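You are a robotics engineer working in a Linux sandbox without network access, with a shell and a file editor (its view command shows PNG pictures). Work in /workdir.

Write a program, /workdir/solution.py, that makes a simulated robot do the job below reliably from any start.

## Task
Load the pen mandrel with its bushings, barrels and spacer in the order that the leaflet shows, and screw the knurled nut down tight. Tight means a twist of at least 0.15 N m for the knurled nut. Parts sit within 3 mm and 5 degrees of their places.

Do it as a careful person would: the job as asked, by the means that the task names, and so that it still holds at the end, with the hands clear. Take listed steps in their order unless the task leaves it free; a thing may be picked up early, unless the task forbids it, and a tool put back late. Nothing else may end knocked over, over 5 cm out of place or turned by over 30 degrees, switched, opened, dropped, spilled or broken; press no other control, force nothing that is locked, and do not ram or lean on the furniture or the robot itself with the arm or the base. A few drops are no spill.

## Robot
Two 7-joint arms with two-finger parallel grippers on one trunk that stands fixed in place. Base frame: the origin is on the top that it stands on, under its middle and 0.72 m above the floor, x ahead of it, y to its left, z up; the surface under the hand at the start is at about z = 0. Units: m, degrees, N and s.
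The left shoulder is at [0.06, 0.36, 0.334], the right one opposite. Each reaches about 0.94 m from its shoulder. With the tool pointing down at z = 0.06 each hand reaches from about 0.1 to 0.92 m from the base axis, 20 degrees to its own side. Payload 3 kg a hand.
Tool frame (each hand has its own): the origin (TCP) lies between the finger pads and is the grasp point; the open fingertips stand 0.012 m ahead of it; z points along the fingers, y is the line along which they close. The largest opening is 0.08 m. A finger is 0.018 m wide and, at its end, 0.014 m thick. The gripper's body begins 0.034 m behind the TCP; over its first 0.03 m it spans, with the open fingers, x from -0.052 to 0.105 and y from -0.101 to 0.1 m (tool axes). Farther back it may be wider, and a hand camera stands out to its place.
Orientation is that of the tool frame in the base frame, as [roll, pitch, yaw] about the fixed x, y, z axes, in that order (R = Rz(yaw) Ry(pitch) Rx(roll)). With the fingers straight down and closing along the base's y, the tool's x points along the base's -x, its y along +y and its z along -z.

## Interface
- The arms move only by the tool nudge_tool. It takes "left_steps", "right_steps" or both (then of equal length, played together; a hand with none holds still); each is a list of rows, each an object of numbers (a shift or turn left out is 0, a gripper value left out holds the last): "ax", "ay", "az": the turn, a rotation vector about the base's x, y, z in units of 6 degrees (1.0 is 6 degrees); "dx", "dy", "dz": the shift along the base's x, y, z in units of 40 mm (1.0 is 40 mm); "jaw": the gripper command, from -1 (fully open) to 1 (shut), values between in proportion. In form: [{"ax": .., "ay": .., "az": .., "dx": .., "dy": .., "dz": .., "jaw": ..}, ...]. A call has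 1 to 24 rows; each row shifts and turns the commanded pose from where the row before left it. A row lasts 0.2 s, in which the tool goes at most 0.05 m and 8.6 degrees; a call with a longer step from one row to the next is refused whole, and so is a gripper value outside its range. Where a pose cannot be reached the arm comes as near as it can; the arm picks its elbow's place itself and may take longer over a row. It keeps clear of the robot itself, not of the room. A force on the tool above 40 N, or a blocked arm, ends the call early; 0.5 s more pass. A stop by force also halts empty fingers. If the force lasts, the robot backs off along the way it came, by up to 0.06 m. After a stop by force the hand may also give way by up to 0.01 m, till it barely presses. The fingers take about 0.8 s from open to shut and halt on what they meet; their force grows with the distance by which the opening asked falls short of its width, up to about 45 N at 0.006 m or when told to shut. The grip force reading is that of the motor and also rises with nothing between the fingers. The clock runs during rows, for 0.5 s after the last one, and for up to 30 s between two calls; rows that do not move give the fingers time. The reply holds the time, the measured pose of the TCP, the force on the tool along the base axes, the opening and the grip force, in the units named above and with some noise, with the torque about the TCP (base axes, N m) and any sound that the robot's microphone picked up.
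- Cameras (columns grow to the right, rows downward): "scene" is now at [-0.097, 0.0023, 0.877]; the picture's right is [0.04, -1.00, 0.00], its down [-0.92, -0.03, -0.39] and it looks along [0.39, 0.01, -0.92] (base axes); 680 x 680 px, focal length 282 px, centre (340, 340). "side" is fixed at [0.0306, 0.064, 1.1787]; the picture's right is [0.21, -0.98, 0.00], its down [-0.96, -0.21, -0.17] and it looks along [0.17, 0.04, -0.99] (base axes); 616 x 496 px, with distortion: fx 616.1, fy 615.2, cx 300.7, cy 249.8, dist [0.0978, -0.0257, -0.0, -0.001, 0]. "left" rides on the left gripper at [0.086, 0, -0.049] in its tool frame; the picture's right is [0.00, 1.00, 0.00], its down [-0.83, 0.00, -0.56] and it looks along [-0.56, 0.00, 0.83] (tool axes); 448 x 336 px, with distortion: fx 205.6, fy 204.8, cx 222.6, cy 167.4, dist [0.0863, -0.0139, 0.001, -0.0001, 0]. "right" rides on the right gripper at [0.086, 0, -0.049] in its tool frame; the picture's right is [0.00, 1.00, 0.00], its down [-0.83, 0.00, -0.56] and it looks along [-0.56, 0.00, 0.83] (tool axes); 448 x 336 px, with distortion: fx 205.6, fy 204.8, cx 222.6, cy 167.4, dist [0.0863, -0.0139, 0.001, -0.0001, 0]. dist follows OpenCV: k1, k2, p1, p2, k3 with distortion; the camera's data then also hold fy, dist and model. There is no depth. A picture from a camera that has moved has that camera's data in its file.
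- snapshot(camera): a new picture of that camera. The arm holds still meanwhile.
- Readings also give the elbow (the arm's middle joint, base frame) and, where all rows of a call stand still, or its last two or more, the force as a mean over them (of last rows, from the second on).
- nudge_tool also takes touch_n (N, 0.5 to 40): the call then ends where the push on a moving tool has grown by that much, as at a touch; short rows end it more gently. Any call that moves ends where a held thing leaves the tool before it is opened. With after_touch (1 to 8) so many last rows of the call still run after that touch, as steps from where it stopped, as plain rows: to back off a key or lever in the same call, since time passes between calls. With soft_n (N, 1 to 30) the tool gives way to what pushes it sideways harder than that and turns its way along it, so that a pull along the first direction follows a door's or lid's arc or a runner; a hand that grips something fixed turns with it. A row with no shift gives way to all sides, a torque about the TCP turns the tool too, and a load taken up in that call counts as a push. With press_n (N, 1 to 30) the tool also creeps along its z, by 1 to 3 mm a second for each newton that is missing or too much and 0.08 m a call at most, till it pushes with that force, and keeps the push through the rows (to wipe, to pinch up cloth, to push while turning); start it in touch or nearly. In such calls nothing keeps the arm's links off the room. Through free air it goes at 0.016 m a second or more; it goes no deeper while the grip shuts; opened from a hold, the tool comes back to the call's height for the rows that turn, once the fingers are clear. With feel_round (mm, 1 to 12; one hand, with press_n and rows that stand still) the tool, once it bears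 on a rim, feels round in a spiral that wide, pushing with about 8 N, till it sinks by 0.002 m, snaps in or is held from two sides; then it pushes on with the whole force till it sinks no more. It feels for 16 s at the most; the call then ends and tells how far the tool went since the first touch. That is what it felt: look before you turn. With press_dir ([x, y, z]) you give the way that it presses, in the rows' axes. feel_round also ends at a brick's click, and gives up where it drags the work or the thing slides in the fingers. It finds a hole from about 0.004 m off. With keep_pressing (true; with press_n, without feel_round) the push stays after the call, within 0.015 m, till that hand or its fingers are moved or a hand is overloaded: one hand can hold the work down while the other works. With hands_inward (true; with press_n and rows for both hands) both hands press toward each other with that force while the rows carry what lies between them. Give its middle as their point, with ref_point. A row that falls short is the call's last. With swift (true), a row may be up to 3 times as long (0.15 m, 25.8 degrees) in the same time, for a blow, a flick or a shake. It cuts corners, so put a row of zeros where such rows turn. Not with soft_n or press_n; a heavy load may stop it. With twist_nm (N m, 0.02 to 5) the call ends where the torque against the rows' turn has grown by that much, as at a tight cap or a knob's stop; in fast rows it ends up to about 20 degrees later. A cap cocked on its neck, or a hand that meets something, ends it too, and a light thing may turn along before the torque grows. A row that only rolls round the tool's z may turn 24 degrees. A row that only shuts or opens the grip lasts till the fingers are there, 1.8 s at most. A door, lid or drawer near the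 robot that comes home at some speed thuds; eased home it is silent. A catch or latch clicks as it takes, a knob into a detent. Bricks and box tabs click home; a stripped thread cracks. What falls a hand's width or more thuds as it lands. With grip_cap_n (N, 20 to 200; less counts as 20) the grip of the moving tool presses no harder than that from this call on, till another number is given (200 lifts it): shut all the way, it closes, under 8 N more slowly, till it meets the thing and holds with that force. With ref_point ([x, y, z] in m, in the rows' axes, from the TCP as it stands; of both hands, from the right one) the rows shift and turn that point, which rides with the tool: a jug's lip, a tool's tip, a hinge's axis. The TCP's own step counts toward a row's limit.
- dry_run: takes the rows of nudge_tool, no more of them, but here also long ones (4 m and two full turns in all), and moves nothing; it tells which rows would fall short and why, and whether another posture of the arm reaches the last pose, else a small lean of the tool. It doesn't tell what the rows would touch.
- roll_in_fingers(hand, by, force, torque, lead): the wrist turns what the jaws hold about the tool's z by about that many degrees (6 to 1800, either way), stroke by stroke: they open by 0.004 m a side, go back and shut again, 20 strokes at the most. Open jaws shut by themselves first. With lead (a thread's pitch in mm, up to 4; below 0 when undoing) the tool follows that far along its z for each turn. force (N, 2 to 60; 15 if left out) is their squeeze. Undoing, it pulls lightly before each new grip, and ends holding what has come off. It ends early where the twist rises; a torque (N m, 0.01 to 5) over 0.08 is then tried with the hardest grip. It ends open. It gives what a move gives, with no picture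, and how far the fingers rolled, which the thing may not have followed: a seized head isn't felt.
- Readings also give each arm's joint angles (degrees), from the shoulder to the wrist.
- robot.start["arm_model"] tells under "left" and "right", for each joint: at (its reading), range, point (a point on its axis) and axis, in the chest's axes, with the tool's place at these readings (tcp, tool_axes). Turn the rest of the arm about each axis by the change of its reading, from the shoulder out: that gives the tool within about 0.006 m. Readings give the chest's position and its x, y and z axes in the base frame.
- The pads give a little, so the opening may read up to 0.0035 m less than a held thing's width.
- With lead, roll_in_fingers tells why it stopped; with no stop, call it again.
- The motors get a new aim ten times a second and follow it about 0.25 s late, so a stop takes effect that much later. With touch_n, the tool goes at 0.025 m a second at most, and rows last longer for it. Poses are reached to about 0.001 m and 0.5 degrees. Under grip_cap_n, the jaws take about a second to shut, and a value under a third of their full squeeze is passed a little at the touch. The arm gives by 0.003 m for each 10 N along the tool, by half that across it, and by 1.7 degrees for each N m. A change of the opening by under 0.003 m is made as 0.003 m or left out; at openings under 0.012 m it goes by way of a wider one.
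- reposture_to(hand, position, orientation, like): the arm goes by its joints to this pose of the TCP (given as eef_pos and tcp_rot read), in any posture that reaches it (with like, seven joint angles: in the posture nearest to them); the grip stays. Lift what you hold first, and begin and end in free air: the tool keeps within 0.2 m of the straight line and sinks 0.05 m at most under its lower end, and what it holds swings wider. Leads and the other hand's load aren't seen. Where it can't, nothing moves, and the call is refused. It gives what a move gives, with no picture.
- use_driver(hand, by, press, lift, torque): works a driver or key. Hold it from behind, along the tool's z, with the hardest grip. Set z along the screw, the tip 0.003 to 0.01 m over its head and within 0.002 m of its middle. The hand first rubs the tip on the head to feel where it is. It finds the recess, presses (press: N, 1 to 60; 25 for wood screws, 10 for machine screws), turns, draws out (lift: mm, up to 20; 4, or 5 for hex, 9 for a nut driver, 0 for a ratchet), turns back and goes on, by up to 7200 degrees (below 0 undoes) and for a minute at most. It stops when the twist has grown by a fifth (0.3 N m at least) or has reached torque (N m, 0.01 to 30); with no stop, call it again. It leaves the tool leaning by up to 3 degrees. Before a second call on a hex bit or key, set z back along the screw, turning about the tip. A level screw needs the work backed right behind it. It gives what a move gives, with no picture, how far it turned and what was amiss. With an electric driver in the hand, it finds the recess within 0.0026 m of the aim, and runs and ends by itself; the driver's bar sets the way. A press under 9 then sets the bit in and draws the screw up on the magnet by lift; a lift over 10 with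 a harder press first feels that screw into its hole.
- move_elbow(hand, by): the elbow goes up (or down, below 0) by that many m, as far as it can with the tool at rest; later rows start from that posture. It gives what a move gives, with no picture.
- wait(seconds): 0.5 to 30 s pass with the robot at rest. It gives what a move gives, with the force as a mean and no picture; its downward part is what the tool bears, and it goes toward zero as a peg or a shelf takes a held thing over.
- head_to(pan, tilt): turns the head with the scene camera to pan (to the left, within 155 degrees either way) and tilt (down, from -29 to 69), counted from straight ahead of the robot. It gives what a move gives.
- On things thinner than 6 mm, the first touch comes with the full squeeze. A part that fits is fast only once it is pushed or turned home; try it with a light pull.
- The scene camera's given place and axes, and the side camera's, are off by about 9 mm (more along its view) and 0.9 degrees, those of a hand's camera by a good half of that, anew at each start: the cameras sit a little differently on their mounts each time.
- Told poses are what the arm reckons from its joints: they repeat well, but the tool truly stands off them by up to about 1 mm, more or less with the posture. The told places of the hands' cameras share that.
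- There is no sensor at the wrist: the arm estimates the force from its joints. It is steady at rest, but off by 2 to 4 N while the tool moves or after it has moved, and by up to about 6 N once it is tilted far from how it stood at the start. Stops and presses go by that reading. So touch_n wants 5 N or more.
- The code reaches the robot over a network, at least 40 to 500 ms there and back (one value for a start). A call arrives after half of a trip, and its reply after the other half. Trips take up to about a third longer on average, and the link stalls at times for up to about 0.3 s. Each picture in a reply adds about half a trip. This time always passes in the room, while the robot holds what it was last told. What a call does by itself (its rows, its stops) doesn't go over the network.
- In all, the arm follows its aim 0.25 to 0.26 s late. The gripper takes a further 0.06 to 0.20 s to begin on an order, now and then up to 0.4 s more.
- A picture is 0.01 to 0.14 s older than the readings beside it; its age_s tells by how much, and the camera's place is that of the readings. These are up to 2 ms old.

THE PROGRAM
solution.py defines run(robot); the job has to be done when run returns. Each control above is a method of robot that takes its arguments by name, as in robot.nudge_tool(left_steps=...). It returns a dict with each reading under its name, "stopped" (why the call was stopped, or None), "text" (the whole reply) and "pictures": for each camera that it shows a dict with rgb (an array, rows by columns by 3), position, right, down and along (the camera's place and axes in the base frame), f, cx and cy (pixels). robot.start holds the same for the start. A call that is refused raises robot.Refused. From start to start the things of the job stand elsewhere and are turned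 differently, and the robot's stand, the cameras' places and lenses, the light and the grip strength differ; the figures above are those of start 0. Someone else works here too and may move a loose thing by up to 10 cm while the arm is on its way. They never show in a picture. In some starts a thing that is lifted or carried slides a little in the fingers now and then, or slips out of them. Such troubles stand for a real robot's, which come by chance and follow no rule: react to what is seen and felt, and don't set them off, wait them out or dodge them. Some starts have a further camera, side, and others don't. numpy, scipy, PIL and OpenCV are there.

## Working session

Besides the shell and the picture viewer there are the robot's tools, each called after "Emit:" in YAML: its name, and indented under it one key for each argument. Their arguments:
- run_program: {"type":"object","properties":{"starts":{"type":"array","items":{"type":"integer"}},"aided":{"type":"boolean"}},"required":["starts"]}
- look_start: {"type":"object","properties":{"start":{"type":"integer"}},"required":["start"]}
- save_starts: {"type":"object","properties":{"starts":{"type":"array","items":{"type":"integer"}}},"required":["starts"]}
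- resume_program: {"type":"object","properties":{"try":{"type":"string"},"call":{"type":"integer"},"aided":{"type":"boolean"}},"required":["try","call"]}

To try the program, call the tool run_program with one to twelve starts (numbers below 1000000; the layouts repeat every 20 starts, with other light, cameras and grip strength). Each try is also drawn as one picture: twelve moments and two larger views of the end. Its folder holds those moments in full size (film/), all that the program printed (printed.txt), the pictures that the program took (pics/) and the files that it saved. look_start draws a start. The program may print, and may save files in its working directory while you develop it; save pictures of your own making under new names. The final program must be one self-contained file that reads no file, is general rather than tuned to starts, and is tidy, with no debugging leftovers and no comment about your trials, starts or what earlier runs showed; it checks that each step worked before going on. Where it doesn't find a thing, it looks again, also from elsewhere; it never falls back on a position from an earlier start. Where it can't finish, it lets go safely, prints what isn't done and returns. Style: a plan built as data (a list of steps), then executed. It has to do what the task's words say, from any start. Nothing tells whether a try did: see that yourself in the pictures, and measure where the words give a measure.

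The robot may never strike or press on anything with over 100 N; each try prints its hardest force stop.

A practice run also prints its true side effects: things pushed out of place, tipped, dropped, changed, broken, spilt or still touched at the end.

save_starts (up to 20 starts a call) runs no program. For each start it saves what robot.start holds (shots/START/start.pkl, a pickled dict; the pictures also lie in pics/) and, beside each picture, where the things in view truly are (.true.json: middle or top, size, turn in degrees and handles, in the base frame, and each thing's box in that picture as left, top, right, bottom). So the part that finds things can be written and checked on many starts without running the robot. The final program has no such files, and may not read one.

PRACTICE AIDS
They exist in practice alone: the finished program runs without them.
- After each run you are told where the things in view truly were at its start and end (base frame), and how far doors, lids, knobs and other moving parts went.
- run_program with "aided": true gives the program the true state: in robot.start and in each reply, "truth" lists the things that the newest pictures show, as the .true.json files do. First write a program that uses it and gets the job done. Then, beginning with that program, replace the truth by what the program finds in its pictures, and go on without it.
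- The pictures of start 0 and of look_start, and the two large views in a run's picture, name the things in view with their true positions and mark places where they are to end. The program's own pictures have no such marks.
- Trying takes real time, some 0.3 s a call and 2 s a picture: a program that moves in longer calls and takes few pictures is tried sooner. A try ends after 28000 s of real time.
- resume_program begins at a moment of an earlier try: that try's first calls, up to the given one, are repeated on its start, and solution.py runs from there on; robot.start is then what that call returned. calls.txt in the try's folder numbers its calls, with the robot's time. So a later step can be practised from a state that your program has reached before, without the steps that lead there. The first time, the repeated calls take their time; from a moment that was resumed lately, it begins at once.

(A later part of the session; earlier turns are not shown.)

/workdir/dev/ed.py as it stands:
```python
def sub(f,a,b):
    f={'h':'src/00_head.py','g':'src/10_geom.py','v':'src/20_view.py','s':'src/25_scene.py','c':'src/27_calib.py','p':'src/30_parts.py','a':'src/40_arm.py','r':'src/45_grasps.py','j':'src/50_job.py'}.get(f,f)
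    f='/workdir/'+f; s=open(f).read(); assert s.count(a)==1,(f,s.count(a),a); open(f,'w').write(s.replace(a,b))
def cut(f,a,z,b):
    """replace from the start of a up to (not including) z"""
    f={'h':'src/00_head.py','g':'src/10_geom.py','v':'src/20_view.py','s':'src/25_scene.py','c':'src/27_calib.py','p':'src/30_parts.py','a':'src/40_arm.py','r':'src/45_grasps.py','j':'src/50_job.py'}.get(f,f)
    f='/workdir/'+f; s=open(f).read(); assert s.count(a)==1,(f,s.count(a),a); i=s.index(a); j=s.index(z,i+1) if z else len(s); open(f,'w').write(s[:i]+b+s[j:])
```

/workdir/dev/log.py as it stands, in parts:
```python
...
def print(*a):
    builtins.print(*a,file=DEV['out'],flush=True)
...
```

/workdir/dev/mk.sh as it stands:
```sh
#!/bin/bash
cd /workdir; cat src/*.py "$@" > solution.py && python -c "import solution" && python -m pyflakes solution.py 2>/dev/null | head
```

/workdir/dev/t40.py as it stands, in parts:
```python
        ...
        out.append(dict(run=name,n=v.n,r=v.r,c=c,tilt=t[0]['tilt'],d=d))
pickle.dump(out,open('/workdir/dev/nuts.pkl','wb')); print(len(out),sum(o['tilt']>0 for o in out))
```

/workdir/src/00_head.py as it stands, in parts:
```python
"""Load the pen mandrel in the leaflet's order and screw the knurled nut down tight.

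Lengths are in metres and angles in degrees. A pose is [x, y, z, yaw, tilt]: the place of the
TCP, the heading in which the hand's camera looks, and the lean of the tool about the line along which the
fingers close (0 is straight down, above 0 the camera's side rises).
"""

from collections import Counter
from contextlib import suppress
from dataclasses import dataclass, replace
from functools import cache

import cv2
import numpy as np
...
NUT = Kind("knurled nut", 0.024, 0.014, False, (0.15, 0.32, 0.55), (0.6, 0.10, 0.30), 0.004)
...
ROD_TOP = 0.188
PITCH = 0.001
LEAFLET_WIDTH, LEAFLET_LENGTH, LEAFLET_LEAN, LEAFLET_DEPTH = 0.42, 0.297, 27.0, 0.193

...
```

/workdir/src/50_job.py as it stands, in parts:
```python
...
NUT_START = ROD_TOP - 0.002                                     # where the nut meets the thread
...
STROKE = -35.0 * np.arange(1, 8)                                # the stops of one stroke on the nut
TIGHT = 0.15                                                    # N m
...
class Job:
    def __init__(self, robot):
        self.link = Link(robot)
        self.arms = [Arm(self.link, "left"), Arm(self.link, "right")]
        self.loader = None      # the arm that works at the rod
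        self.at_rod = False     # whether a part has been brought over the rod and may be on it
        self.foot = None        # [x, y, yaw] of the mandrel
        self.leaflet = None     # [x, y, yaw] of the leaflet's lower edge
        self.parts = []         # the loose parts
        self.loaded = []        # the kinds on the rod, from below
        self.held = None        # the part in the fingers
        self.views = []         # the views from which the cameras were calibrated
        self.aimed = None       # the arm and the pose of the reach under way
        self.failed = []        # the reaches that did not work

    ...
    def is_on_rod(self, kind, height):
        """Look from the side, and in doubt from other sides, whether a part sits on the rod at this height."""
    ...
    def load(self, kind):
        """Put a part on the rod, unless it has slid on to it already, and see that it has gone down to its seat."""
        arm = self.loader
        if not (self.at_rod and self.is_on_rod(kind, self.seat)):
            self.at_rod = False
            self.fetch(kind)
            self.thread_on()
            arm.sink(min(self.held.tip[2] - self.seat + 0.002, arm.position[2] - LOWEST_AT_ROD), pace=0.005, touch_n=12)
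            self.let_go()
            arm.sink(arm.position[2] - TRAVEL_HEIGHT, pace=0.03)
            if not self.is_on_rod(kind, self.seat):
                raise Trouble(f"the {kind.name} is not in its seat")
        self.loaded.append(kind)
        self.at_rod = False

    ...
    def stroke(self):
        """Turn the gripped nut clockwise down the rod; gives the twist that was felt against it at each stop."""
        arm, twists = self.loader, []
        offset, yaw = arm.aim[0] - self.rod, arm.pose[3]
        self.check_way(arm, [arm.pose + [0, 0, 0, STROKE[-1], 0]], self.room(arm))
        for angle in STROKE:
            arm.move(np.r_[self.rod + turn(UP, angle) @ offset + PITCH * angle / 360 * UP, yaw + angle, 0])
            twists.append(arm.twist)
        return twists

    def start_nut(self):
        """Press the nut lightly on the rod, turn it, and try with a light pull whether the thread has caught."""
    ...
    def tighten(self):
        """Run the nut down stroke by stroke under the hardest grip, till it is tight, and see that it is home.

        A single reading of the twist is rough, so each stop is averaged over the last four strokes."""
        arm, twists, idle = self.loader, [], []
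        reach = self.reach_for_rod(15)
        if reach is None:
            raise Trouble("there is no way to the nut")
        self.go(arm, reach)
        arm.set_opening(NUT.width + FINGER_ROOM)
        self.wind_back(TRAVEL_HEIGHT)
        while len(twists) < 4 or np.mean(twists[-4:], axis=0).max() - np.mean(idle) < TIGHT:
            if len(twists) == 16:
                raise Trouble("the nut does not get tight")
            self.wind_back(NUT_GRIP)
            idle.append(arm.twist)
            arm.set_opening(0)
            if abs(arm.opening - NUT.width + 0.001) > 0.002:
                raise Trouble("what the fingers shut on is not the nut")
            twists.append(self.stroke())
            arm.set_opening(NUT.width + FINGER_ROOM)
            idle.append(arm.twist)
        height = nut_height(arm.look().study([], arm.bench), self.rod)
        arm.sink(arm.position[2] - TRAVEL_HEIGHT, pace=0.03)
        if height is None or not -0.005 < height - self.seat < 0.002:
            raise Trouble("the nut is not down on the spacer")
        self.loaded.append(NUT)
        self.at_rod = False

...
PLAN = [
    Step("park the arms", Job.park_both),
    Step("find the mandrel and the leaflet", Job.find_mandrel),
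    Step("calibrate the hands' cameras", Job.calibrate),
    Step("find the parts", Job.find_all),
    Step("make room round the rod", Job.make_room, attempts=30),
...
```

```bash
cd /workdir; grep "wind_back\|twists" runs/037_start11/log.txt | cut -c1-150 | tail -32; tail -2 runs/037_start11/calls.txt; tail -1 runs/037_start11/log.txt; for r in runs/03[79]*; do echo -n "$r $(grep twists $r/log.txt | tail -1 | sed 's/.*twists \[[^]]*\] //; s/ .*//') $(wc -l < $r/calls.txt); "; done
```

```text
   twists [-0.03  0.14  0.08  0.04 -0.14 -0.08 -0.03] 22.3 [ 79.7  10.  -10.2 127.4   2.1  42.8  75.8]
  359 nudg r wind_back [250.5, 149.6, 255.7] [-179.9, 0.2, 43.6] F [-0.5, 0.6, 0.0] Tz -0.02 w 0.0357 t 774.7 
  360 nudg r wind_back [250.3, 149.7, 254.8] [-179.9, 0.2, 57.1] F [-2.8, -0.1, 0.0] Tz -0.11 w 0.0357 t 776.0 
  361 nudg r wind_back [250.6, 150.4, 195.4] [-179.9, 0.2, 57.0] F [-2.8, -0.2, -0.1] Tz 0.0 w 0.0357 t 777.4 
   twists [-0.19  0.03 -0.13  0.01 -0.08 -0.28 -0.05] 22.1 [ 94.1  11.2 -24.6 127.4   6.4  42.6  72.9]
  371 nudg r wind_back [251.0, 149.9, 194.1] [180.0, -0.2, -36.7] F [-1.6, -1.3, 0.7] Tz -0.08 w 0.0369 t 800.3 
  372 nudg r wind_back [250.5, 150.1, 194.5] [-179.9, 0.2, 52.8] F [-0.3, -0.7, 0.5] Tz -0.17 w 0.0369 t 803.9 
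   twists [-0.11 -0.12 -0.06 -0.05 -0.05 -0.16 -0.02] 22.4 [ 94.9  11.4 -25.5 127.5   6.9  42.5  76.9]
  382 nudg r wind_back [250.6, 149.9, 194.6] [180.0, 0.0, -38.6] F [-1.5, 1.0, -0.9] Tz -0.07 w 0.0369 t 826.9 
  383 nudg r wind_back [250.3, 149.9, 194.9] [180.0, -0.1, 52.4] F [-0.9, 0.4, 0.8] Tz -0.16 w 0.0369 t 830.5 
   twists [ 0.01 -0.09 -0.06 -0.02 -0.02  0.08 -0.08] 22.6 [ 95.2  11.4 -25.8 127.4   6.9  42.6  77.1]
  393 nudg r wind_back [250.4, 149.8, 194.9] [-179.9, 0.0, -38.5] F [-1.1, 0.5, -0.7] Tz -0.14 w 0.0372 t 852.2 
  394 nudg r wind_back [250.5, 149.8, 194.8] [-179.9, -0.1, 52.6] F [-0.3, 0.4, 0.1] Tz -0.08 w 0.0372 t 855.8 
   twists [-0.08 -0.09 -0.03 -0.03 -0.08  0.07 -0.07] 21.6 [ 95.7  11.5 -26.4 127.4   7.4  42.6  76.5]
  404 nudg r wind_back [250.0, 149.8, 194.5] [180.0, 0.1, -38.6] F [-0.5, 0.9, 0.4] Tz -0.1 w 0.0372 t 877.4 
  405 nudg r wind_back [250.1, 149.8, 194.4] [-179.9, 0.0, 52.3] F [-1.4, 1.3, -1.5] Tz -0.11 w 0.0372 t 881.0 
   twists [-0.15 -0.11  0.   -0.13  0.   -0.1  -0.17] 22.3 [ 96.4  11.5 -27.  127.5   7.3  42.5  77.1]
  415 nudg r wind_back [250.0, 150.0, 194.4] [180.0, 0.1, -38.6] F [-1.2, 0.5, 1.0] Tz 0.05 w 0.0372 t 902.7 
  416 nudg r wind_back [250.0, 150.1, 194.5] [-179.9, 0.0, 52.2] F [-0.4, 1.0, 0.3] Tz 0.0 w 0.0372 t 906.2 
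   twists [-0.21 -0.08 -0.08  0.02 -0.11 -0.04  0.01] 22.0 [ 93.3  11.3 -23.9 127.4   6.8  42.5  77.5]
  426 nudg r wind_back [250.0, 149.8, 194.5] [-179.9, -0.1, -42.7] F [-1.4, -1.2, 0.4] Tz -0.1 w 0.0372 t 927.8 
  427 nudg r wind_back [250.2, 149.7, 194.6] [-179.9, 0.2, 52.4] F [-1.9, 1.5, 0.9] Tz -0.18 w 0.0372 t 931.6 
   twists [-0.01 -0.12 -0.04 -0.09 -0.01 -0.14  0.04] 22.4 [ 94.   11.3 -24.6 127.4   6.7  42.6  77.1]
  437 nudg r wind_back [250.1, 149.9, 194.3] [-180.0, -0.1, -38.6] F [-2.4, 0.7, -0.3] Tz 0.0 w 0.0369 t 954.3 
  438 nudg r wind_back [250.0, 150.1, 194.6] [179.9, 0.1, 52.4] F [-1.9, 0.6, 2.0] Tz 0.04 w 0.0369 t 957.9 
   twists [-0.05 -0.16  0.07 -0.04  0.03  0.07  0.19] 21.9 [ 94.6  11.3 -25.2 127.5   6.7  42.5  76.8]
  448 nudg r wind_back [250.4, 149.9, 194.2] [180.0, 0.0, -38.3] F [-1.4, 1.4, -0.6] Tz -0.15 w 0.0369 t 979.7 
  449 nudg r wind_back [250.5, 149.8, 194.6] [179.9, -0.1, 52.6] F [-1.8, -1.1, 0.8] Tz 0.04 w 0.0369 t 983.3 
   twists [ 0.24  0.15 -0.08 -0.08 -0.1   0.08  0.08] 22.1 [ 95.5  11.4 -26.1 127.4   6.9  42.6  76.6]
  459 nudg r wind_back [250.4, 149.8, 194.5] [-180.0, 0.0, -38.4] F [-1.5, -0.7, -2.1] Tz -0.12 w 0.0369 t 1005.0 
  460 nudg r wind_back [250.6, 149.8, 194.8] [180.0, -0.1, 52.5] F [-3.0, 0.4, -1.2] Tz 0.01 w 0.0369 t 1008.5 
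   twists [-0.05  0.06 -0.11 -0.15 -0.06  0.1   0.18] 21.7 [ 96.1  11.4 -26.8 127.4   7.3  42.6  76.4]
489 1056.0 s reposture_to
490 1057.5 s reposture_to
real s 1667
runs/037_start10 39.2 500; runs/037_start11 21.7 490; runs/037_start12  271; runs/037_start13 44.4 432; runs/037_start14  419; runs/037_start15 41.9 605; runs/037_start16 35.4 435; runs/037_start17 36.6 543; runs/037_start18 39.1 796; runs/037_start19 28.2 594; runs/037_start5 34.7 624; runs/037_start9 28.3 1043; runs/039_start40 30.8 391; runs/039_start42 40.8 455; runs/039_start43 36.0 383; runs/039_start44 29.2 429; runs/039_start45 23.0 699; runs/039_start49 33.0 402; runs/039_start50 33.4 399; runs/039_start51 43.1 452; runs/039_start52 29.8 399; runs/039_start54 41.2 409; runs/039_start63 28.9 407; runs/039_start65 41.3 554; 
```

```bash
cd /workdir; cat > dev/x1.py <<'E'
import numpy as np
def run(robot):
    h='right'; S={'r':robot.start}
    def nudge(rows,**o):
        S['r']=robot.nudge_tool(**{h+'_steps':rows},**o); return S['r']
    def yaw(): return S['r'][h+'_tcp_rot'][2]
    def nut():
        t=robot.snapshot(camera=h)['truth']; t=t['things'] if isinstance(t,dict) else t
        return [(x['yaw'],x['centre'][2]) for x in t if 'nut' in x['name'] and 'walnut' not in x['name']],[x['yaw'] for x in t if 'barrel' in x['name']]
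    y0=yaw(); p0=np.array(S['r'][h+'_eef_pos']); print('start',y0,p0,nut())
    def back():
        nudge([{'jaw':1-.037/.04}])
        d=(y0-yaw())%360; d=d-360 if d>330 else d; n=int(abs(d)/20)+1
        nudge([{'az':round(d/n,1)/6}]*n+[{}])
        e=p0-np.array(S['r'][h+'_eef_pos'])
        nudge([dict(zip(('dx','dy','dz'),(e.round(4)/.04).tolist())),{}])
    def stroke(step,n,**o):
        nudge([{'jaw':1}]); t0=S['r'][h+'_torque'][2]; ya=yaw()
        r=nudge([{'az':-step/6}]*n,**o)
        print('step',step,o,'turned %.0f'%((ya-yaw())%360),'Tz',t0,r[h+'_torque'][2],'grip',r[h+'_finger_force'],'F',r[h+'_contact_force'],r['stopped'],nut(),flush=True)
        if 'first' not in S and r['stopped']: S['first']=1; print(r['text'][-400:])
        back(); return r['stopped']
    X=.1
    for i in range(16):
        if stroke(8,24,twist_nm=round(X,2)): X+=.05
    for step,n in ((8,24),(8,24),(24,10),(24,10),(24,10),(2,24),(2,24)): stroke(step,n)
E
cp dev/x1.py solution.py; sed -n 414,418p runs/037_start11/calls.txt
```

```text
414 897.2 s nudge_tool
415 902.7 s nudge_tool
416 906.2 s nudge_tool
417 907.4 s nudge_tool
418 909.4 s nudge_tool
```

Emit:
resume_program:
  try: "037_start11"
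  call: 416
  aided: true

```text
start 11: the program ran to its end; ended at 1182 s after 139 calls; force stops 0; side effects: none; picture: runs/040_start11/film.png
truly, at the start (base frame, m): steel bushing middle [0.301, 0.292, 0.007], turned 67.0 degrees; long walnut barrel middle [0.096, -0.125, 0.027], turned -138.0 degrees; brass bushing middle [0.279, 0.34, 0.006], turned 151.0 degrees; short maple barrel middle [0.309, 0.381, 0.021], turned 2.0 degrees; steel bushing middle [0.277, 0.238, 0.007], turned 148.0 degrees; mandrel spacer middle [0.421, -0.038, 0.006], turned 81.0 degrees; knurled nut middle [0.123, 0.058, 0.007], turned 110.0 degrees; cedar turning square middle [0.655, 0.01, 0.62], turned -88.0 degrees; oak turning square middle [0.655, 0.1, 0.62], turned -91.0 degrees; ash turning square middle [0.655, -0.07, 0.62], turned -85.0 degrees; cherry turning square middle [0.655, 0.18, 0.62], turned -94.0 degrees; pen mandrel leaflet middle [0.56, 0.173, 0.133], turned -90.0 degrees
truly, at the end (base frame, m): steel bushing middle [0.25, 0.15, 0.041], turned 120.0 degrees; long walnut barrel middle [0.25, 0.15, 0.074], turned -90.0 degrees; brass bushing middle [0.25, 0.15, 0.107], turned 60.0 degrees; short maple barrel middle [0.25, 0.15, 0.133], turned -2.0 degrees; steel bushing middle [0.25, 0.15, 0.161], turned -174.0 degrees; mandrel spacer middle [0.25, 0.15, 0.174], turned 135.0 degrees; knurled nut middle [0.25, 0.15, 0.187], turned -62.0 degrees; pen mandrel leaflet middle [0.56, 0.173, 0.133], turned -90.0 degrees
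None ([(27.0, 0.187)], [-90.0, -1.0])
step 8 {'twist_nm': 0.2} turned 86 Tz -0.02 -0.18 grip 22.4 F [-2.1, 2.6, -0.8] stopped in row 12 (right hand): the torque grew by the amount asked; the commanded pose is now the measured one ([(-48.0, 0.187)], [-90.0, -1.0])
step 8 {'twist_nm': 0.25} turned 30 Tz -0.03 0.03 grip 22.5 F [-1.7, 1.4, 0.5] stopped in row 6 (right hand): the torque grew by the amount asked; the commanded pose is now the measured one ([(-50.0, 0.187)], [-90.0, -1.0])
step 8 {'twist_nm': 0.3} turned 192 Tz 0.08 0.06 grip 21.9 F [2.5, -0.9, 0.1] None ([(-51.0, 0.187)], [-90.0, -1.0])
step 8 {'twist_nm': 0.3} turned 192 Tz 0.14 -0.03 grip 21.8 F [-6.8, 0.4, -0.7] None ([(-53.0, 0.187)], [-90.0, -1.0])
step 8 {'twist_nm': 0.3} turned 192 Tz 0.0 0.11 grip 22.1 F [-4.1, 0.1, 0.8] None ([(-53.0, 0.187)], [-90.0, -1.0])
step 8 {'twist_nm': 0.3} turned 35 Tz -0.12 -0.08 grip 22.3 F [-2.5, 0.2, -1.5] stopped in row 6 (right hand): the torque grew by the amount asked; the commanded pose is now the measured one ([(-53.0, 0.187)], [-90.0, -1.0])
step 8 {'twist_nm': 0.35} turned 192 Tz 0.03 0.11 grip 22.1 F [0.2, -0.9, 0.1] None ([(-54.0, 0.187)], [-90.0, -1.0])
step 8 {'twist_nm': 0.35} turned 192 Tz 0.13 0.15 grip 22.4 F [-4.5, -0.6, -1.7] None ([(-55.0, 0.187)], [-90.0, -1.0])
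step 8 {'twist_nm': 0.35} turned 192 Tz 0.01 0.06 grip 22.2 F [-1.7, 0.8, -0.9] None ([(-55.0, 0.187)], [-90.0, -1.0])
step 8 {'twist_nm': 0.35} turned 161 Tz -0.13 -0.04 grip 21.6 F [-1.2, 0.4, -0.1] stopped in row 21 (right hand): the torque grew by the amount asked; the commanded pose is now the measured one ([(-56.0, 0.187)], [-90.0, -2.0])
step 8 {'twist_nm': 0.4} turned 192 Tz -0.12 0.21 grip 21.9 F [-1.5, 0.7, -0.2] None ([(-57.0, 0.187)], [-90.0, -2.0])
step 8 {} turned 192 Tz -0.11 0.13 grip 21.7 F [-1.9, 0.3, -0.3] None ([(-57.0, 0.187)], [-90.0, -2.0])
step 8 {} turned 191 Tz -0.11 0.05 grip 21.4 F [-1.4, 1.0, -0.1] None ([(-58.0, 0.187)], [-90.0, -2.0])
step 24 {} turned 240 Tz -0.22 0.07 grip 21.9 F [-1.0, 0.0, -0.7] None ([(-59.0, 0.187)], [-90.0, -2.0])
step 24 {} turned 240 Tz 0.07 -0.09 grip 21.3 F [-1.8, 1.9, -1.6] None ([(-60.0, 0.187)], [-90.0, -2.0])
step 24 {} turned 240 Tz -0.1 -0.12 grip 21.6 F [-1.4, -0.4, -0.4] None ([(-61.0, 0.187)], [-90.0, -2.0])
step 2 {} turned 48 Tz -0.09 0.08 grip 22.2 F [-1.6, -1.8, -0.5] None ([(-61.0, 0.187)], [-90.0, -2.0])
step 2 {} turned 48 Tz 0.13 0.18 grip 21.7 F [-1.9, -0.9, -1.0] None ([(-62.0, 0.187)], [-90.0, -2.0])
```

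```bash
cd /workdir; dev/mk.sh; head -c 2500 runs/040_start11/printed.txt | cut -c1-260
```

```text
start 52.1 [0.2505 0.1499 0.1946] ([(-72.0, 0.189)], [-90.0, -1.0])
step 8 {'twist_nm': 0.1} turned 192 Tz 0.01 -0.27 grip 22.4 F [0.0, 0.4, -0.3] None ([(96.0, 0.188)], [-90.0, -1.0])
step 8 {'twist_nm': 0.1} turned 26 Tz -0.13 -0.03 grip 22.1 F [-1.5, 0.8, -0.8] stopped in row 4 (right hand): the torque grew by the amount asked; the commanded pose is now the measured one ([(70.0, 0.188)], [-90.0, -1.0])
angles: [75.9, 10.2, -6.5, 127.4, 1.9, 42.5, -137.6]
right_elbow: [0.102, -0.2301, 0.6301]
right joints allow a turn about the tool's z of: [260.0, -70.0]
chest position: [-0.0001, -0.0001, 0.3338]
chest axes: [[1.0, 0.0, 0.0], [0.0, 1.0, 0.0], [0.0, 0.0, 1.0]]
head pan, tilt: [0.0, 65.0]
stopped in row 4 (right hand): the torque grew by the amount asked; the commanded pose is now the measured one
step 8 {'twist_nm': 0.15} turned 192 Tz 0.05 0.08 grip 22.0 F [-2.0, -1.0, 0.9] None ([(-122.0, 0.188)], [-90.0, -1.0])
step 8 {'twist_nm': 0.15} turned 18 Tz -0.07 -0.04 grip 21.6 F [-0.9, 1.0, -2.1] stopped in row 3 (right hand): the torque grew by the amount asked; the commanded pose is now the measured one ([(-140.0, 0.188)], [-90.0, -1.0])
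step 8 {'twist_nm': 0.2} turned 192 Tz -0.09 -0.17 grip 22.0 F [-1.6, 3.3, 0.3] None ([(27.0, 0.187)], [-90.0, -1.0])
step 8 {'twist_nm': 0.2} turned 86 Tz -0.02 -0.18 grip 22.4 F [-2.1, 2.6, -0.8] stopped in row 12 (right hand): the torque grew by the amount asked; the commanded pose is now the measured one ([(-48.0, 0.187)], [-90.0, -1.0])
step 8 {'twist_nm': 0.25} turned 30 Tz -0.03 0.03 grip 22.5 F [-1.7, 1.4, 0.5] stopped in row 6 (right hand): the torque grew by the amount asked; the commanded pose is now the measured one ([(-50.0, 0.187)], [-90.0, -1.0])
step 8 {'twist_nm': 0.3} turned 192 Tz 0.08 0.06 grip 21.9 F [2.5, -0.9, 0.1] None ([(-51.0, 0.187)], [-90.0, -1.0])
step 8 {'twist_nm': 0.3} turned 192 Tz 0.14 -0.03 grip 21.8 F [-6.8, 0.4, -0.7] None ([(-53.0, 0.187)], [-90.0, -1.0])
step 8 {'twist_nm': 0.3} turned 192 Tz 0.0 0.11 grip 22.1 F [-4.1, 0.1, 0.8] None ([(-53.0, 0.187)], [-90.0, -1.0])
step 8 {'twist_nm': 0.3} turned 35 Tz -0.12 -0.08 grip 22.3 F [-2.5, 0.2, -1.5] stopped in row 6 (right hand): the torque grew by the amount asked; the commanded pose is now the measured one ([(-53.0, 0.187)], [-90.0, -1.0])
step 8 {'twist_nm': 0.35} turned 192 Tz 0.03 0.11 grip 22.1 F [0.2, -0.9, 0.1] None ([(-54.0, 0.187)], [-90.0, -1.0])
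step 8 {'twist_nm': 0.35} turned 192 Tz 0.13 0.15 grip 22.4 F [-4.5, -0.6, -1.7]
```

```bash
cd /workdir; grep "wind_back\|twists" runs/037_start13/log.txt | cut -c1-120 | tail -13; cat > dev/x2.py <<'E'
import numpy as np, json
def run(robot):
    h='right'; S={'r':robot.start}; R=[]
    def nudge(rows,**o):
        S['r']=robot.nudge_tool(**{h+'_steps':rows},**o); return S['r']
    def yaw(): return S['r'][h+'_tcp_rot'][2]
    def tz(): return S['r'][h+'_torque'][2]
    def nut():
        t=robot.snapshot(camera=h)['truth']; t=t['things'] if isinstance(t,dict) else t
        y=[x['yaw'] for x in t if 'knurled' in x['name']][0]
        S['n']=y if 'n' not in S else S['n']+(y-S['n']+S.get('b',180))%360-S.get('b',180)
        return S['n']
    y0=yaw(); p0=np.array(S['r'][h+'_eef_pos']); S['b']=300; print('start',y0,p0,nut())
    def back(to=0):
        nudge([{'jaw':1-.037/.04}])
        d=(y0-yaw()+30)%360-30-to; n=int(abs(d)/20)+1
        nudge([{'az':round(d/n,1)/6}]*n+[{}])
        e=p0-np.array(S['r'][h+'_eef_pos'])
        nudge([dict(zip(('dx','dy','dz'),(e.round(4)/.04).tolist())),{}])
    def stroke(cap):
        nudge([{'jaw':1}],grip_cap_n=cap); nudge([{}]*3); T=[]
        for i in range(7): nudge([{'az':-7/6}]*5); T.append(tz())
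        print('cap',cap,'grip',S['r'][h+'_finger_force'],T,nut(),flush=True); back()
    for i in range(6): stroke(22)
    weak=S['n']; S['b']=180
    for cycle in range(6):
        while S['n']<weak+50:
            back(120); nudge([{'jaw':1}],grip_cap_n=200); nudge([{'az':1}]*int(min((weak+66-S['n'])/6+1,18))); nut()
        back(cycle*5); nudge([{'jaw':1}],grip_cap_n=200)
        for i in range(26):
            nudge([{'az':-.5}]*2); t=tz(); R.append((cycle,t,nut()-weak,yaw()))
    json.dump(R,open('R.json','w'))
    print('strong',S['n']-weak); back()
    for i in range(3): stroke(200)
    print('weak',weak)
E
cp dev/x2.py solution.py
```

```text
   twists [-0.03  0.07  0.05  0.08  0.02  0.02  0.09] 44.0 [ 83.   10.6 -13.5 127.5   3.6  42.4  77.2]
  371 nudg r wind_back [250.2, 149.7, 194.7] [179.9, -0.2, -36.4] F [3.1, 0.4, -2.0] Tz -0.04 w 0.0367 t 738.6 
  372 nudg r wind_back [250.0, 149.9, 194.6] [180.0, 0.1, 54.4] F [0.7, 1.6, -0.5] Tz -0.07 w 0.0367 t 742.1 
   twists [ 0.01 -0.04  0.09  0.03 -0.06 -0.09  0.02] 44.4 [ 81.3  10.3 -11.8 127.6   3.1  42.4  78.3]
  382 nudg r wind_back [249.9, 150.0, 194.6] [179.9, -0.2, -40.9] F [1.4, 2.0, -0.3] Tz -0.1 w 0.0366 t 763.1 
  383 nudg r wind_back [249.8, 149.8, 194.8] [179.9, -0.1, 54.7] F [1.5, 0.6, -0.3] Tz 0.02 w 0.0366 t 766.7 
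   twists [ 0.04  0.01 -0.04 -0.02 -0.01  0.39  0.06] 43.9 [ 82.9  10.5 -13.4 127.6   3.5  42.3  77.7]
  393 nudg r wind_back [249.6, 149.8, 194.4] [179.9, -0.2, -36.5] F [1.0, 0.0, -0.3] Tz 0.07 w 0.0366 t 789.0 
  394 nudg r wind_back [250.2, 149.9, 194.6] [-179.9, -0.1, 54.3] F [-0.7, -0.8, -0.9] Tz 0.0 w 0.0366 t 792.4 
   twists [0.03 0.28 0.57 0.33 0.27 0.15 0.09] 44.5 [ 81.2  10.4 -11.7 127.6   2.9  42.4  78.6]
  404 nudg r wind_back [250.1, 149.7, 194.8] [179.9, -0.1, -40.7] F [1.0, 0.3, 0.2] Tz 0.1 w 0.0366 t 813.0 
  405 nudg r wind_back [250.0, 150.0, 194.8] [179.9, -0.1, 54.9] F [1.4, 0.9, 0.3] Tz 0.09 w 0.0366 t 816.7 
   twists [0.01 0.14 0.3  0.37 0.17 0.29 0.19] 44.4 [ 83.1  10.5 -13.6 127.5   3.7  42.4  77.1]
```

Emit:
resume_program:
  try: "037_start13"
  call: 372
  aided: true

```text
start 13: the program ran to its end; ended at 1257 s after 523 calls; force stops 0; side effects: none; picture: runs/041_start13/film.png
truly, at the start (base frame, m): steel bushing middle [0.262, 0.457, 0.007], turned 135.0 degrees; long walnut barrel middle [0.423, 0.139, 0.027], turned 69.0 degrees; brass bushing middle [0.298, 0.234, 0.006], turned 34.0 degrees; short maple barrel middle [0.336, 0.155, 0.021], turned -145.0 degrees; steel bushing middle [0.253, 0.029, 0.007], turned 59.0 degrees; mandrel spacer middle [0.158, 0.008, 0.006], turned -165.0 degrees; knurled nut middle [0.157, 0.119, 0.007], turned 16.0 degrees; oak turning square middle [0.655, 0.1, 0.62], turned -91.0 degrees; cedar turning square middle [0.655, 0.01, 0.62], turned -88.0 degrees; cherry turning square middle [0.655, 0.18, 0.62], turned -94.0 degrees; ash turning square middle [0.655, -0.07, 0.62], turned -85.0 degrees; pen mandrel leaflet middle [0.611, 0.08, 0.133], turned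 -93.0 degrees
truly, at the end (base frame, m): steel bushing middle [0.25, 0.15, 0.161], turned -147.0 degrees; long walnut barrel middle [0.25, 0.15, 0.075], turned 79.0 degrees; brass bushing middle [0.25, 0.15, 0.107], turned 25.0 degrees; short maple barrel middle [0.25, 0.15, 0.133], turned 75.0 degrees; steel bushing middle [0.25, 0.15, 0.041], turned 62.0 degrees; mandrel spacer middle [0.25, 0.15, 0.174], turned 49.0 degrees; knurled nut middle [0.25, 0.15, 0.187], turned -159.0 degrees; pen mandrel leaflet middle [0.611, 0.08, 0.133], turned -93.0 degrees
start 54.4 [0.2501 0.1499 0.1944] -49.0
cap 22 grip 21.4 [-0.04, 0.08, 0.11, 0.01, 0.02, -0.02, 0.01] -295.0
cap 22 grip 21.9 [0.05, 0.07, 0.01, 0.06, -0.02, 0.11, 0.08] -490.0
cap 22 grip 23.7 [0.05, -0.06, -0.04, 0.09, 0.12, 0.14, 0.19] -493.0
cap 22 grip 21.4 [0.1, 0.0, 0.1, 0.02, 0.25, 0.14, 0.08] -494.0
cap 22 grip 21.1 [0.18, 0.17, -0.02, -0.12, 0.17, 0.21, 0.18] -495.0
cap 22 grip 20.6 [0.06, 0.05, -0.01, 0.04, 0.15, 0.21, 0.18] -496.0
strong -14.0
cap 200 grip 44.0 [-0.03, 0.14, 0.41, 0.3, 0.26, 0.09, 0.18] -513.0
cap 200 grip 44.6 [0.07, 0.11, 0.33, 0.47, 0.35, 0.32, 0.32] -516.0
cap 200 grip 44.4 [0.15, 0.08, 0.22, 0.26, 0.38, 0.31, 0.27] -519.0
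weak -496.0
```

```bash
cd /workdir; dev/mk.sh; python - <<'E'
import json,numpy as np
R=np.array(json.load(open('runs/041_start13/R.json')))
for c in range(6):
    r=R[R[:,0]==c]; print(c,' '.join('%d:%.2f'%(a,t) for _,t,a,_ in r))
for lo in range(70,-20,-5):
    m=(R[:,2]<=lo)&(R[:,2]>lo-5); 
    if m.any(): print(lo,m.sum(),R[m,1].mean().round(3),R[m,1].std().round(3))
E
```

```text
0 62:0.12 56:0.09 50:0.10 44:0.07 38:0.12 32:0.13 26:0.08 20:0.09 14:0.20 8:0.23 4:0.22 4:0.20 4:0.06 3:0.29 -2:0.33 -7:0.39 -11:0.41 -12:0.24 -12:0.32 -12:0.20 -12:0.23 -13:0.37 -13:0.43 -14:0.33 -14:0.11 -14:0.00
1 65:-0.04 59:-0.06 53:-0.02 47:0.02 41:-0.02 35:0.07 29:0.08 23:0.14 17:0.11 15:0.10 13:0.17 8:0.36 3:0.41 -1:0.43 -6:0.41 -11:0.40 -12:0.31 -13:0.28 -13:0.22 -13:0.15 -13:0.45 -14:0.31 -14:0.32 -14:0.28 -14:0.03 -14:0.39
2 66:-0.05 60:0.05 54:0.04 48:0.05 42:-0.02 36:0.03 30:0.12 24:0.08 19:0.14 14:0.17 9:0.17 5:0.27 0:0.44 -5:0.27 -10:0.41 -12:0.42 -13:0.25 -13:0.26 -13:-0.02 -13:0.29 -14:0.32 -14:0.16 -14:0.30 -14:0.00 -15:0.25 -15:0.39
3 65:0.06 59:0.01 53:-0.03 46:-0.01 41:-0.03 35:0.04 29:0.02 23:0.12 17:0.17 11:0.21 5:0.34 0:0.35 -5:0.44 -9:0.40 -12:0.28 -13:0.20 -13:0.09 -13:0.01 -13:0.24 -14:0.35 -14:0.27 -14:0.17 -15:0.08 -15:0.23 -15:0.34 -15:0.31
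4 64:-0.02 58:-0.04 52:0.03 46:0.10 40:0.09 34:0.00 28:0.13 22:0.06 16:0.18 11:0.23 5:0.33 -1:0.28 -7:0.47 -12:0.34 -12:0.29 -13:0.11 -13:0.08 -13:0.20 -13:0.54 -14:0.34 -14:0.21 -14:0.06 -14:0.15 -14:0.50 -15:0.37 -15:0.29
5 65:0.11 59:-0.04 53:-0.01 47:0.10 41:0.12 35:0.10 29:0.17 23:0.24 17:0.32 11:0.14 5:0.28 0:0.38 0:0.22 0:0.09 0:0.16 -3:0.37 -7:0.36 -12:0.48 -13:0.30 -13:0.31 -13:0.10 -13:0.07 -13:0.32 -14:0.27 -14:0.24 -14:0.12
70 1 -0.05 0.0
65 5 0.046 0.066
60 6 0.002 0.054
55 5 0.002 0.028
50 6 0.06 0.044
45 5 0.024 0.06
40 3 0.08 0.037
35 5 0.068 0.045
30 6 0.1 0.047
25 5 0.128 0.063
20 6 0.168 0.075
15 7 0.174 0.041
10 3 0.253 0.079
5 9 0.267 0.094
0 10 0.305 0.11
-5 7 0.391 0.059
-10 59 0.251 0.132
-15 8 0.282 0.092
```

```bash
cd /workdir; cat > /tmp/e2.py <<'E'
import sys; sys.path.insert(0,'/workdir/dev')
from ed import *
# ---- the nut
sub('j','''        self.held = None        # the part in the fingers
''','''        self.held = None        # the part in the fingers
        self.thread_left = 0.0  # how far the nut may still be from its seat
''')
sub('j','''            twists.append(arm.twist)
        return twists
''','''            twists.append(arm.twist)
        self.thread_left += PITCH * STROKE[-1] / 360
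        return twists
''')
sub('j','''        arm = self.loader
        if self.at_rod and self.is_on_rod(NUT, NUT_START):
''','''        arm, self.thread_left = self.loader, ROD_TOP - self.seat
        if self.at_rod and self.is_on_rod(NUT, NUT_START):
''')
sub('j','''        arm, twists, idle = self.loader, [], []
''','''        arm, twists, idle, felt = self.loader, [], [], 0.0
''')
sub('j','''        while len(twists) < 4 or np.mean(twists[-4:], axis=0).max() - np.mean(idle) < TIGHT:
            if len(twists) == 16:
''','''        while self.thread_left > 0 or len(twists) < 4 or felt < TIGHT:
            if len(twists) == 18:
''')
sub('j','''            idle.append(arm.twist)
        height =''','''            idle.append(arm.twist)
            felt = np.mean(twists[-4:], axis=0).max() - np.mean(idle)
        height =''')
sub('j','''        self.loaded.append(NUT)
''','''        print(f"The nut is down on the spacer and withstands a twist of {felt:.2f} N m.")
        self.loaded.append(NUT)
''')
sub('h','LEAFLET_WIDTH, LEAFLET_LENGTH, LEAFLET_LEAN, LEAFLET_DEPTH = 0.42, 0.297, 27.0, 0.193','LEAFLET_WIDTH, LEAFLET_LENGTH, LEAFLET_LEAN = 0.42, 0.297, 27.0')
cut('h','"""Load the pen','from collections','''"""Load the pen mandrel in the leaflet's order and screw the knurled nut down tight.

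The head's camera finds the mandrel; each hand's camera is then calibrated on the mandrel's foot and finds the
loose parts by fitting their shapes to its pictures. One hand, the loader, threads the parts on the rod and
turns the nut; the other fetches what the loader can't reach. PLAN, at the end, lists the steps. Each step
checks its result and is tried again, after a fresh look, if a part has been moved or has slipped.

Lengths are in metres and angles in degrees. A pose is [x, y, z, yaw, tilt]: the place of the TCP, the heading
in which the hand's camera looks, and the lean of the tool about the line along which the fingers close
(0 is straight down; above 0 the camera's side rises).
"""

''')
E
python /tmp/e2.py; awk 'length>120{print FILENAME":"FNR": "$0}' src/*.py
```

```text
src/10_geom.py:180:         return [capsule(foot + 0.03 * UP, foot + 0.167 * UP, 0.101), capsule(foot + [-0.07, 0, 0.04], foot + 0.07 * UP, 0.106),
src/10_geom.py:228:             gap[better] = np.minimum(gap[better], clearance(level[better, None, :3] + spread[better], hand[:, 3], obstacles))
src/10_geom.py:247:         gap = (gap + np.outer(fading[1::2], max(0.01 - clearance(*chain.spheres(joints, opening), obstacles), 0))).min(0)
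src/20_view.py:81:         enter, leave = np.maximum(((-sides - origin) / local).max(1), 0), np.minimum(((sides - origin) / local).min(1), 1)
src/20_view.py:99:     along, across = [np.arange(-round(extent / step), round(extent / step) + 1) * step for extent in np.broadcast_to(half, 2)]
src/25_scene.py:27:     rings = [np.pad(frame(*FOOT[:2], inset * steps[0], 6), ((0, 0), (0, 1)), constant_values=FOOT[2]) for inset in (1.2, -1.4)]
src/25_scene.py:38:     whites = [cv2.GaussianBlur(np.log(cv2.morphologyEx(view.rgb.min(2), cv2.MORPH_CLOSE, np.ones((5, 5))) + 8), (0, 0), 1)
src/25_scene.py:47:     return box(place * [1, 1, 0] + axes @ [0.06, 0, LEAFLET_LENGTH / 2], [0.12, LEAFLET_WIDTH, LEAFLET_LENGTH], axes, 0.004)
src/27_calib.py:41:     return pixels + best[..., None] * normals, normals, slopes.max(-1) * view.shows(pixels) * (np.abs(best) < reach - 0.3)
src/27_calib.py:78:             found.append([(*pads, 0.4 * (pad_drop > 0.1)), (*sides, (side_drop > 0.05) & outline[:, None] & view.sees(edges).all(1)[:, None])])
src/30_parts.py:76:     return [(clear * np.log1p(contrast / 0.15), lengths * np.where(smooth, one ^ other, one | other) * (0.15 + 0.85 * clear)),
src/30_parts.py:91:     amiss = np.where(np.abs(bores[:, 2:]) > 0.7, mouth[:, :1] - seen[..., 0] + 0.2, middle[:, 1:].min(1)[:, None] - middle[:, :1])
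src/30_parts.py:98:     pieces, skin = [(shape.reshape(-1, 3) @ np.swapaxes(axes, -1, -2)).reshape((-1,) + shape.shape) for shape in shape_of(kind)]
src/30_parts.py:100:                          edge_evidence(view, centres, pieces, reach) + face_evidence(view, kind, centres, skin, axes[..., 2])])
src/30_parts.py:109:     merits = [(view.place[2] / np.linalg.norm(view.place - point) ** 2, sample(view.layers, view.project(ring))[:, 3].mean(), view)
src/30_parts.py:123:     place, value = search(score(0.7 * step), [*part.centre[:2], part.yaw], [step, step, yaw_step], [count, count, yaw_count], 1)
src/30_parts.py:126:         place, value = search(score(max(0.7 * step, 0.0006)), place, [step, step, yaw_step], [2, 2, 2 * (period > 0)], 1)
src/30_parts.py:143:         clear = sample(view.layers, pixels)[..., 3] * (view.place[2] / np.linalg.norm(points - view.place, axis=-1)) ** 3
src/30_parts.py:164:                 guesses.append(fit_part(Part(kind, rest, 0, lean), views, (0.028 if lean else 0.016) if kind.square else 0.006, True))
src/30_parts.py:194:         elif not eyes or not all(hidden(eye, part.centre, grown([leader.obstacle for leader, _ in places], 0.005)) for eye in eyes):
src/30_parts.py:214:     centre, score = search(lambda centres: likeness(NUT, centres, np.tile(np.eye(3), (len(centres), 1, 1)), [view], 0.0007),
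src/40_arm.py:152:             if not self.link.call("nudge_tool", **{f"{self.side}_steps": [{"jaw": float(1 - opening / 0.04)}]})["stopped"]:
src/45_grasps.py:141:         return Part(self.kind, centre, np.degrees(np.arctan2(ahead[1], ahead[0])), lean * (lean == 90 or self.kind.hub > 0))
src/50_job.py:56:         shapes = [box(self.rod + FOOT[2] / 2 * UP, FOOT, axes), capsule(self.rod, self.rod + (COLLAR_TOP - 0.008) * UP, 0.009),
src/50_job.py:81:         task = (poses, *ways_down(poses, gripper_spheres(opening, arm.chain.mirror), obstacles), merits[usable], opening, obstacles)
src/50_job.py:142:                 self.loader = min(self.arms, key=lambda arm: abs(np.linalg.norm((self.rod - arm.chain.shoulder)[:2]) - 0.48))
src/50_job.py:211:                     view.study(self.room(arm) + self.mandrel(self.loaded)[on_foot:] + [part.obstacle for part in self.parts], arm.bench)
src/50_job.py:212:                 points = grid(self.rod, FOOT[:2] / 2, 0.002, FOOT[2] + 0.01) if on_foot else grid([0.27, 0], [0.40, 0.75], 0.002, 0.01)
src/50_job.py:226:         for arm, points in ((first, NEAR_LOOKS), (self.other(first), NEAR_LOOKS), (self.other(first), FAR_LOOKS), (first, FAR_LOOKS)):
src/50_job.py:263:                         best = Take(part, arm, reach, grasps.span, grasps.opening, grasps.tilts[reach.choice], fit[reach.choice])
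src/50_job.py:326:             choices.append((reach.merit + (again.reach.merit if again else -100), spots[reach.choice // len(yaws)], reach))
src/50_job.py:360:             near = [part for part in self.parts if part.kind is kind and np.linalg.norm((part.centre - self.rod)[:2]) < 0.11]
src/50_job.py:408:         """Bring the held part's lower end just over the rod's top, always from above, which takes up the joints' play."""
```

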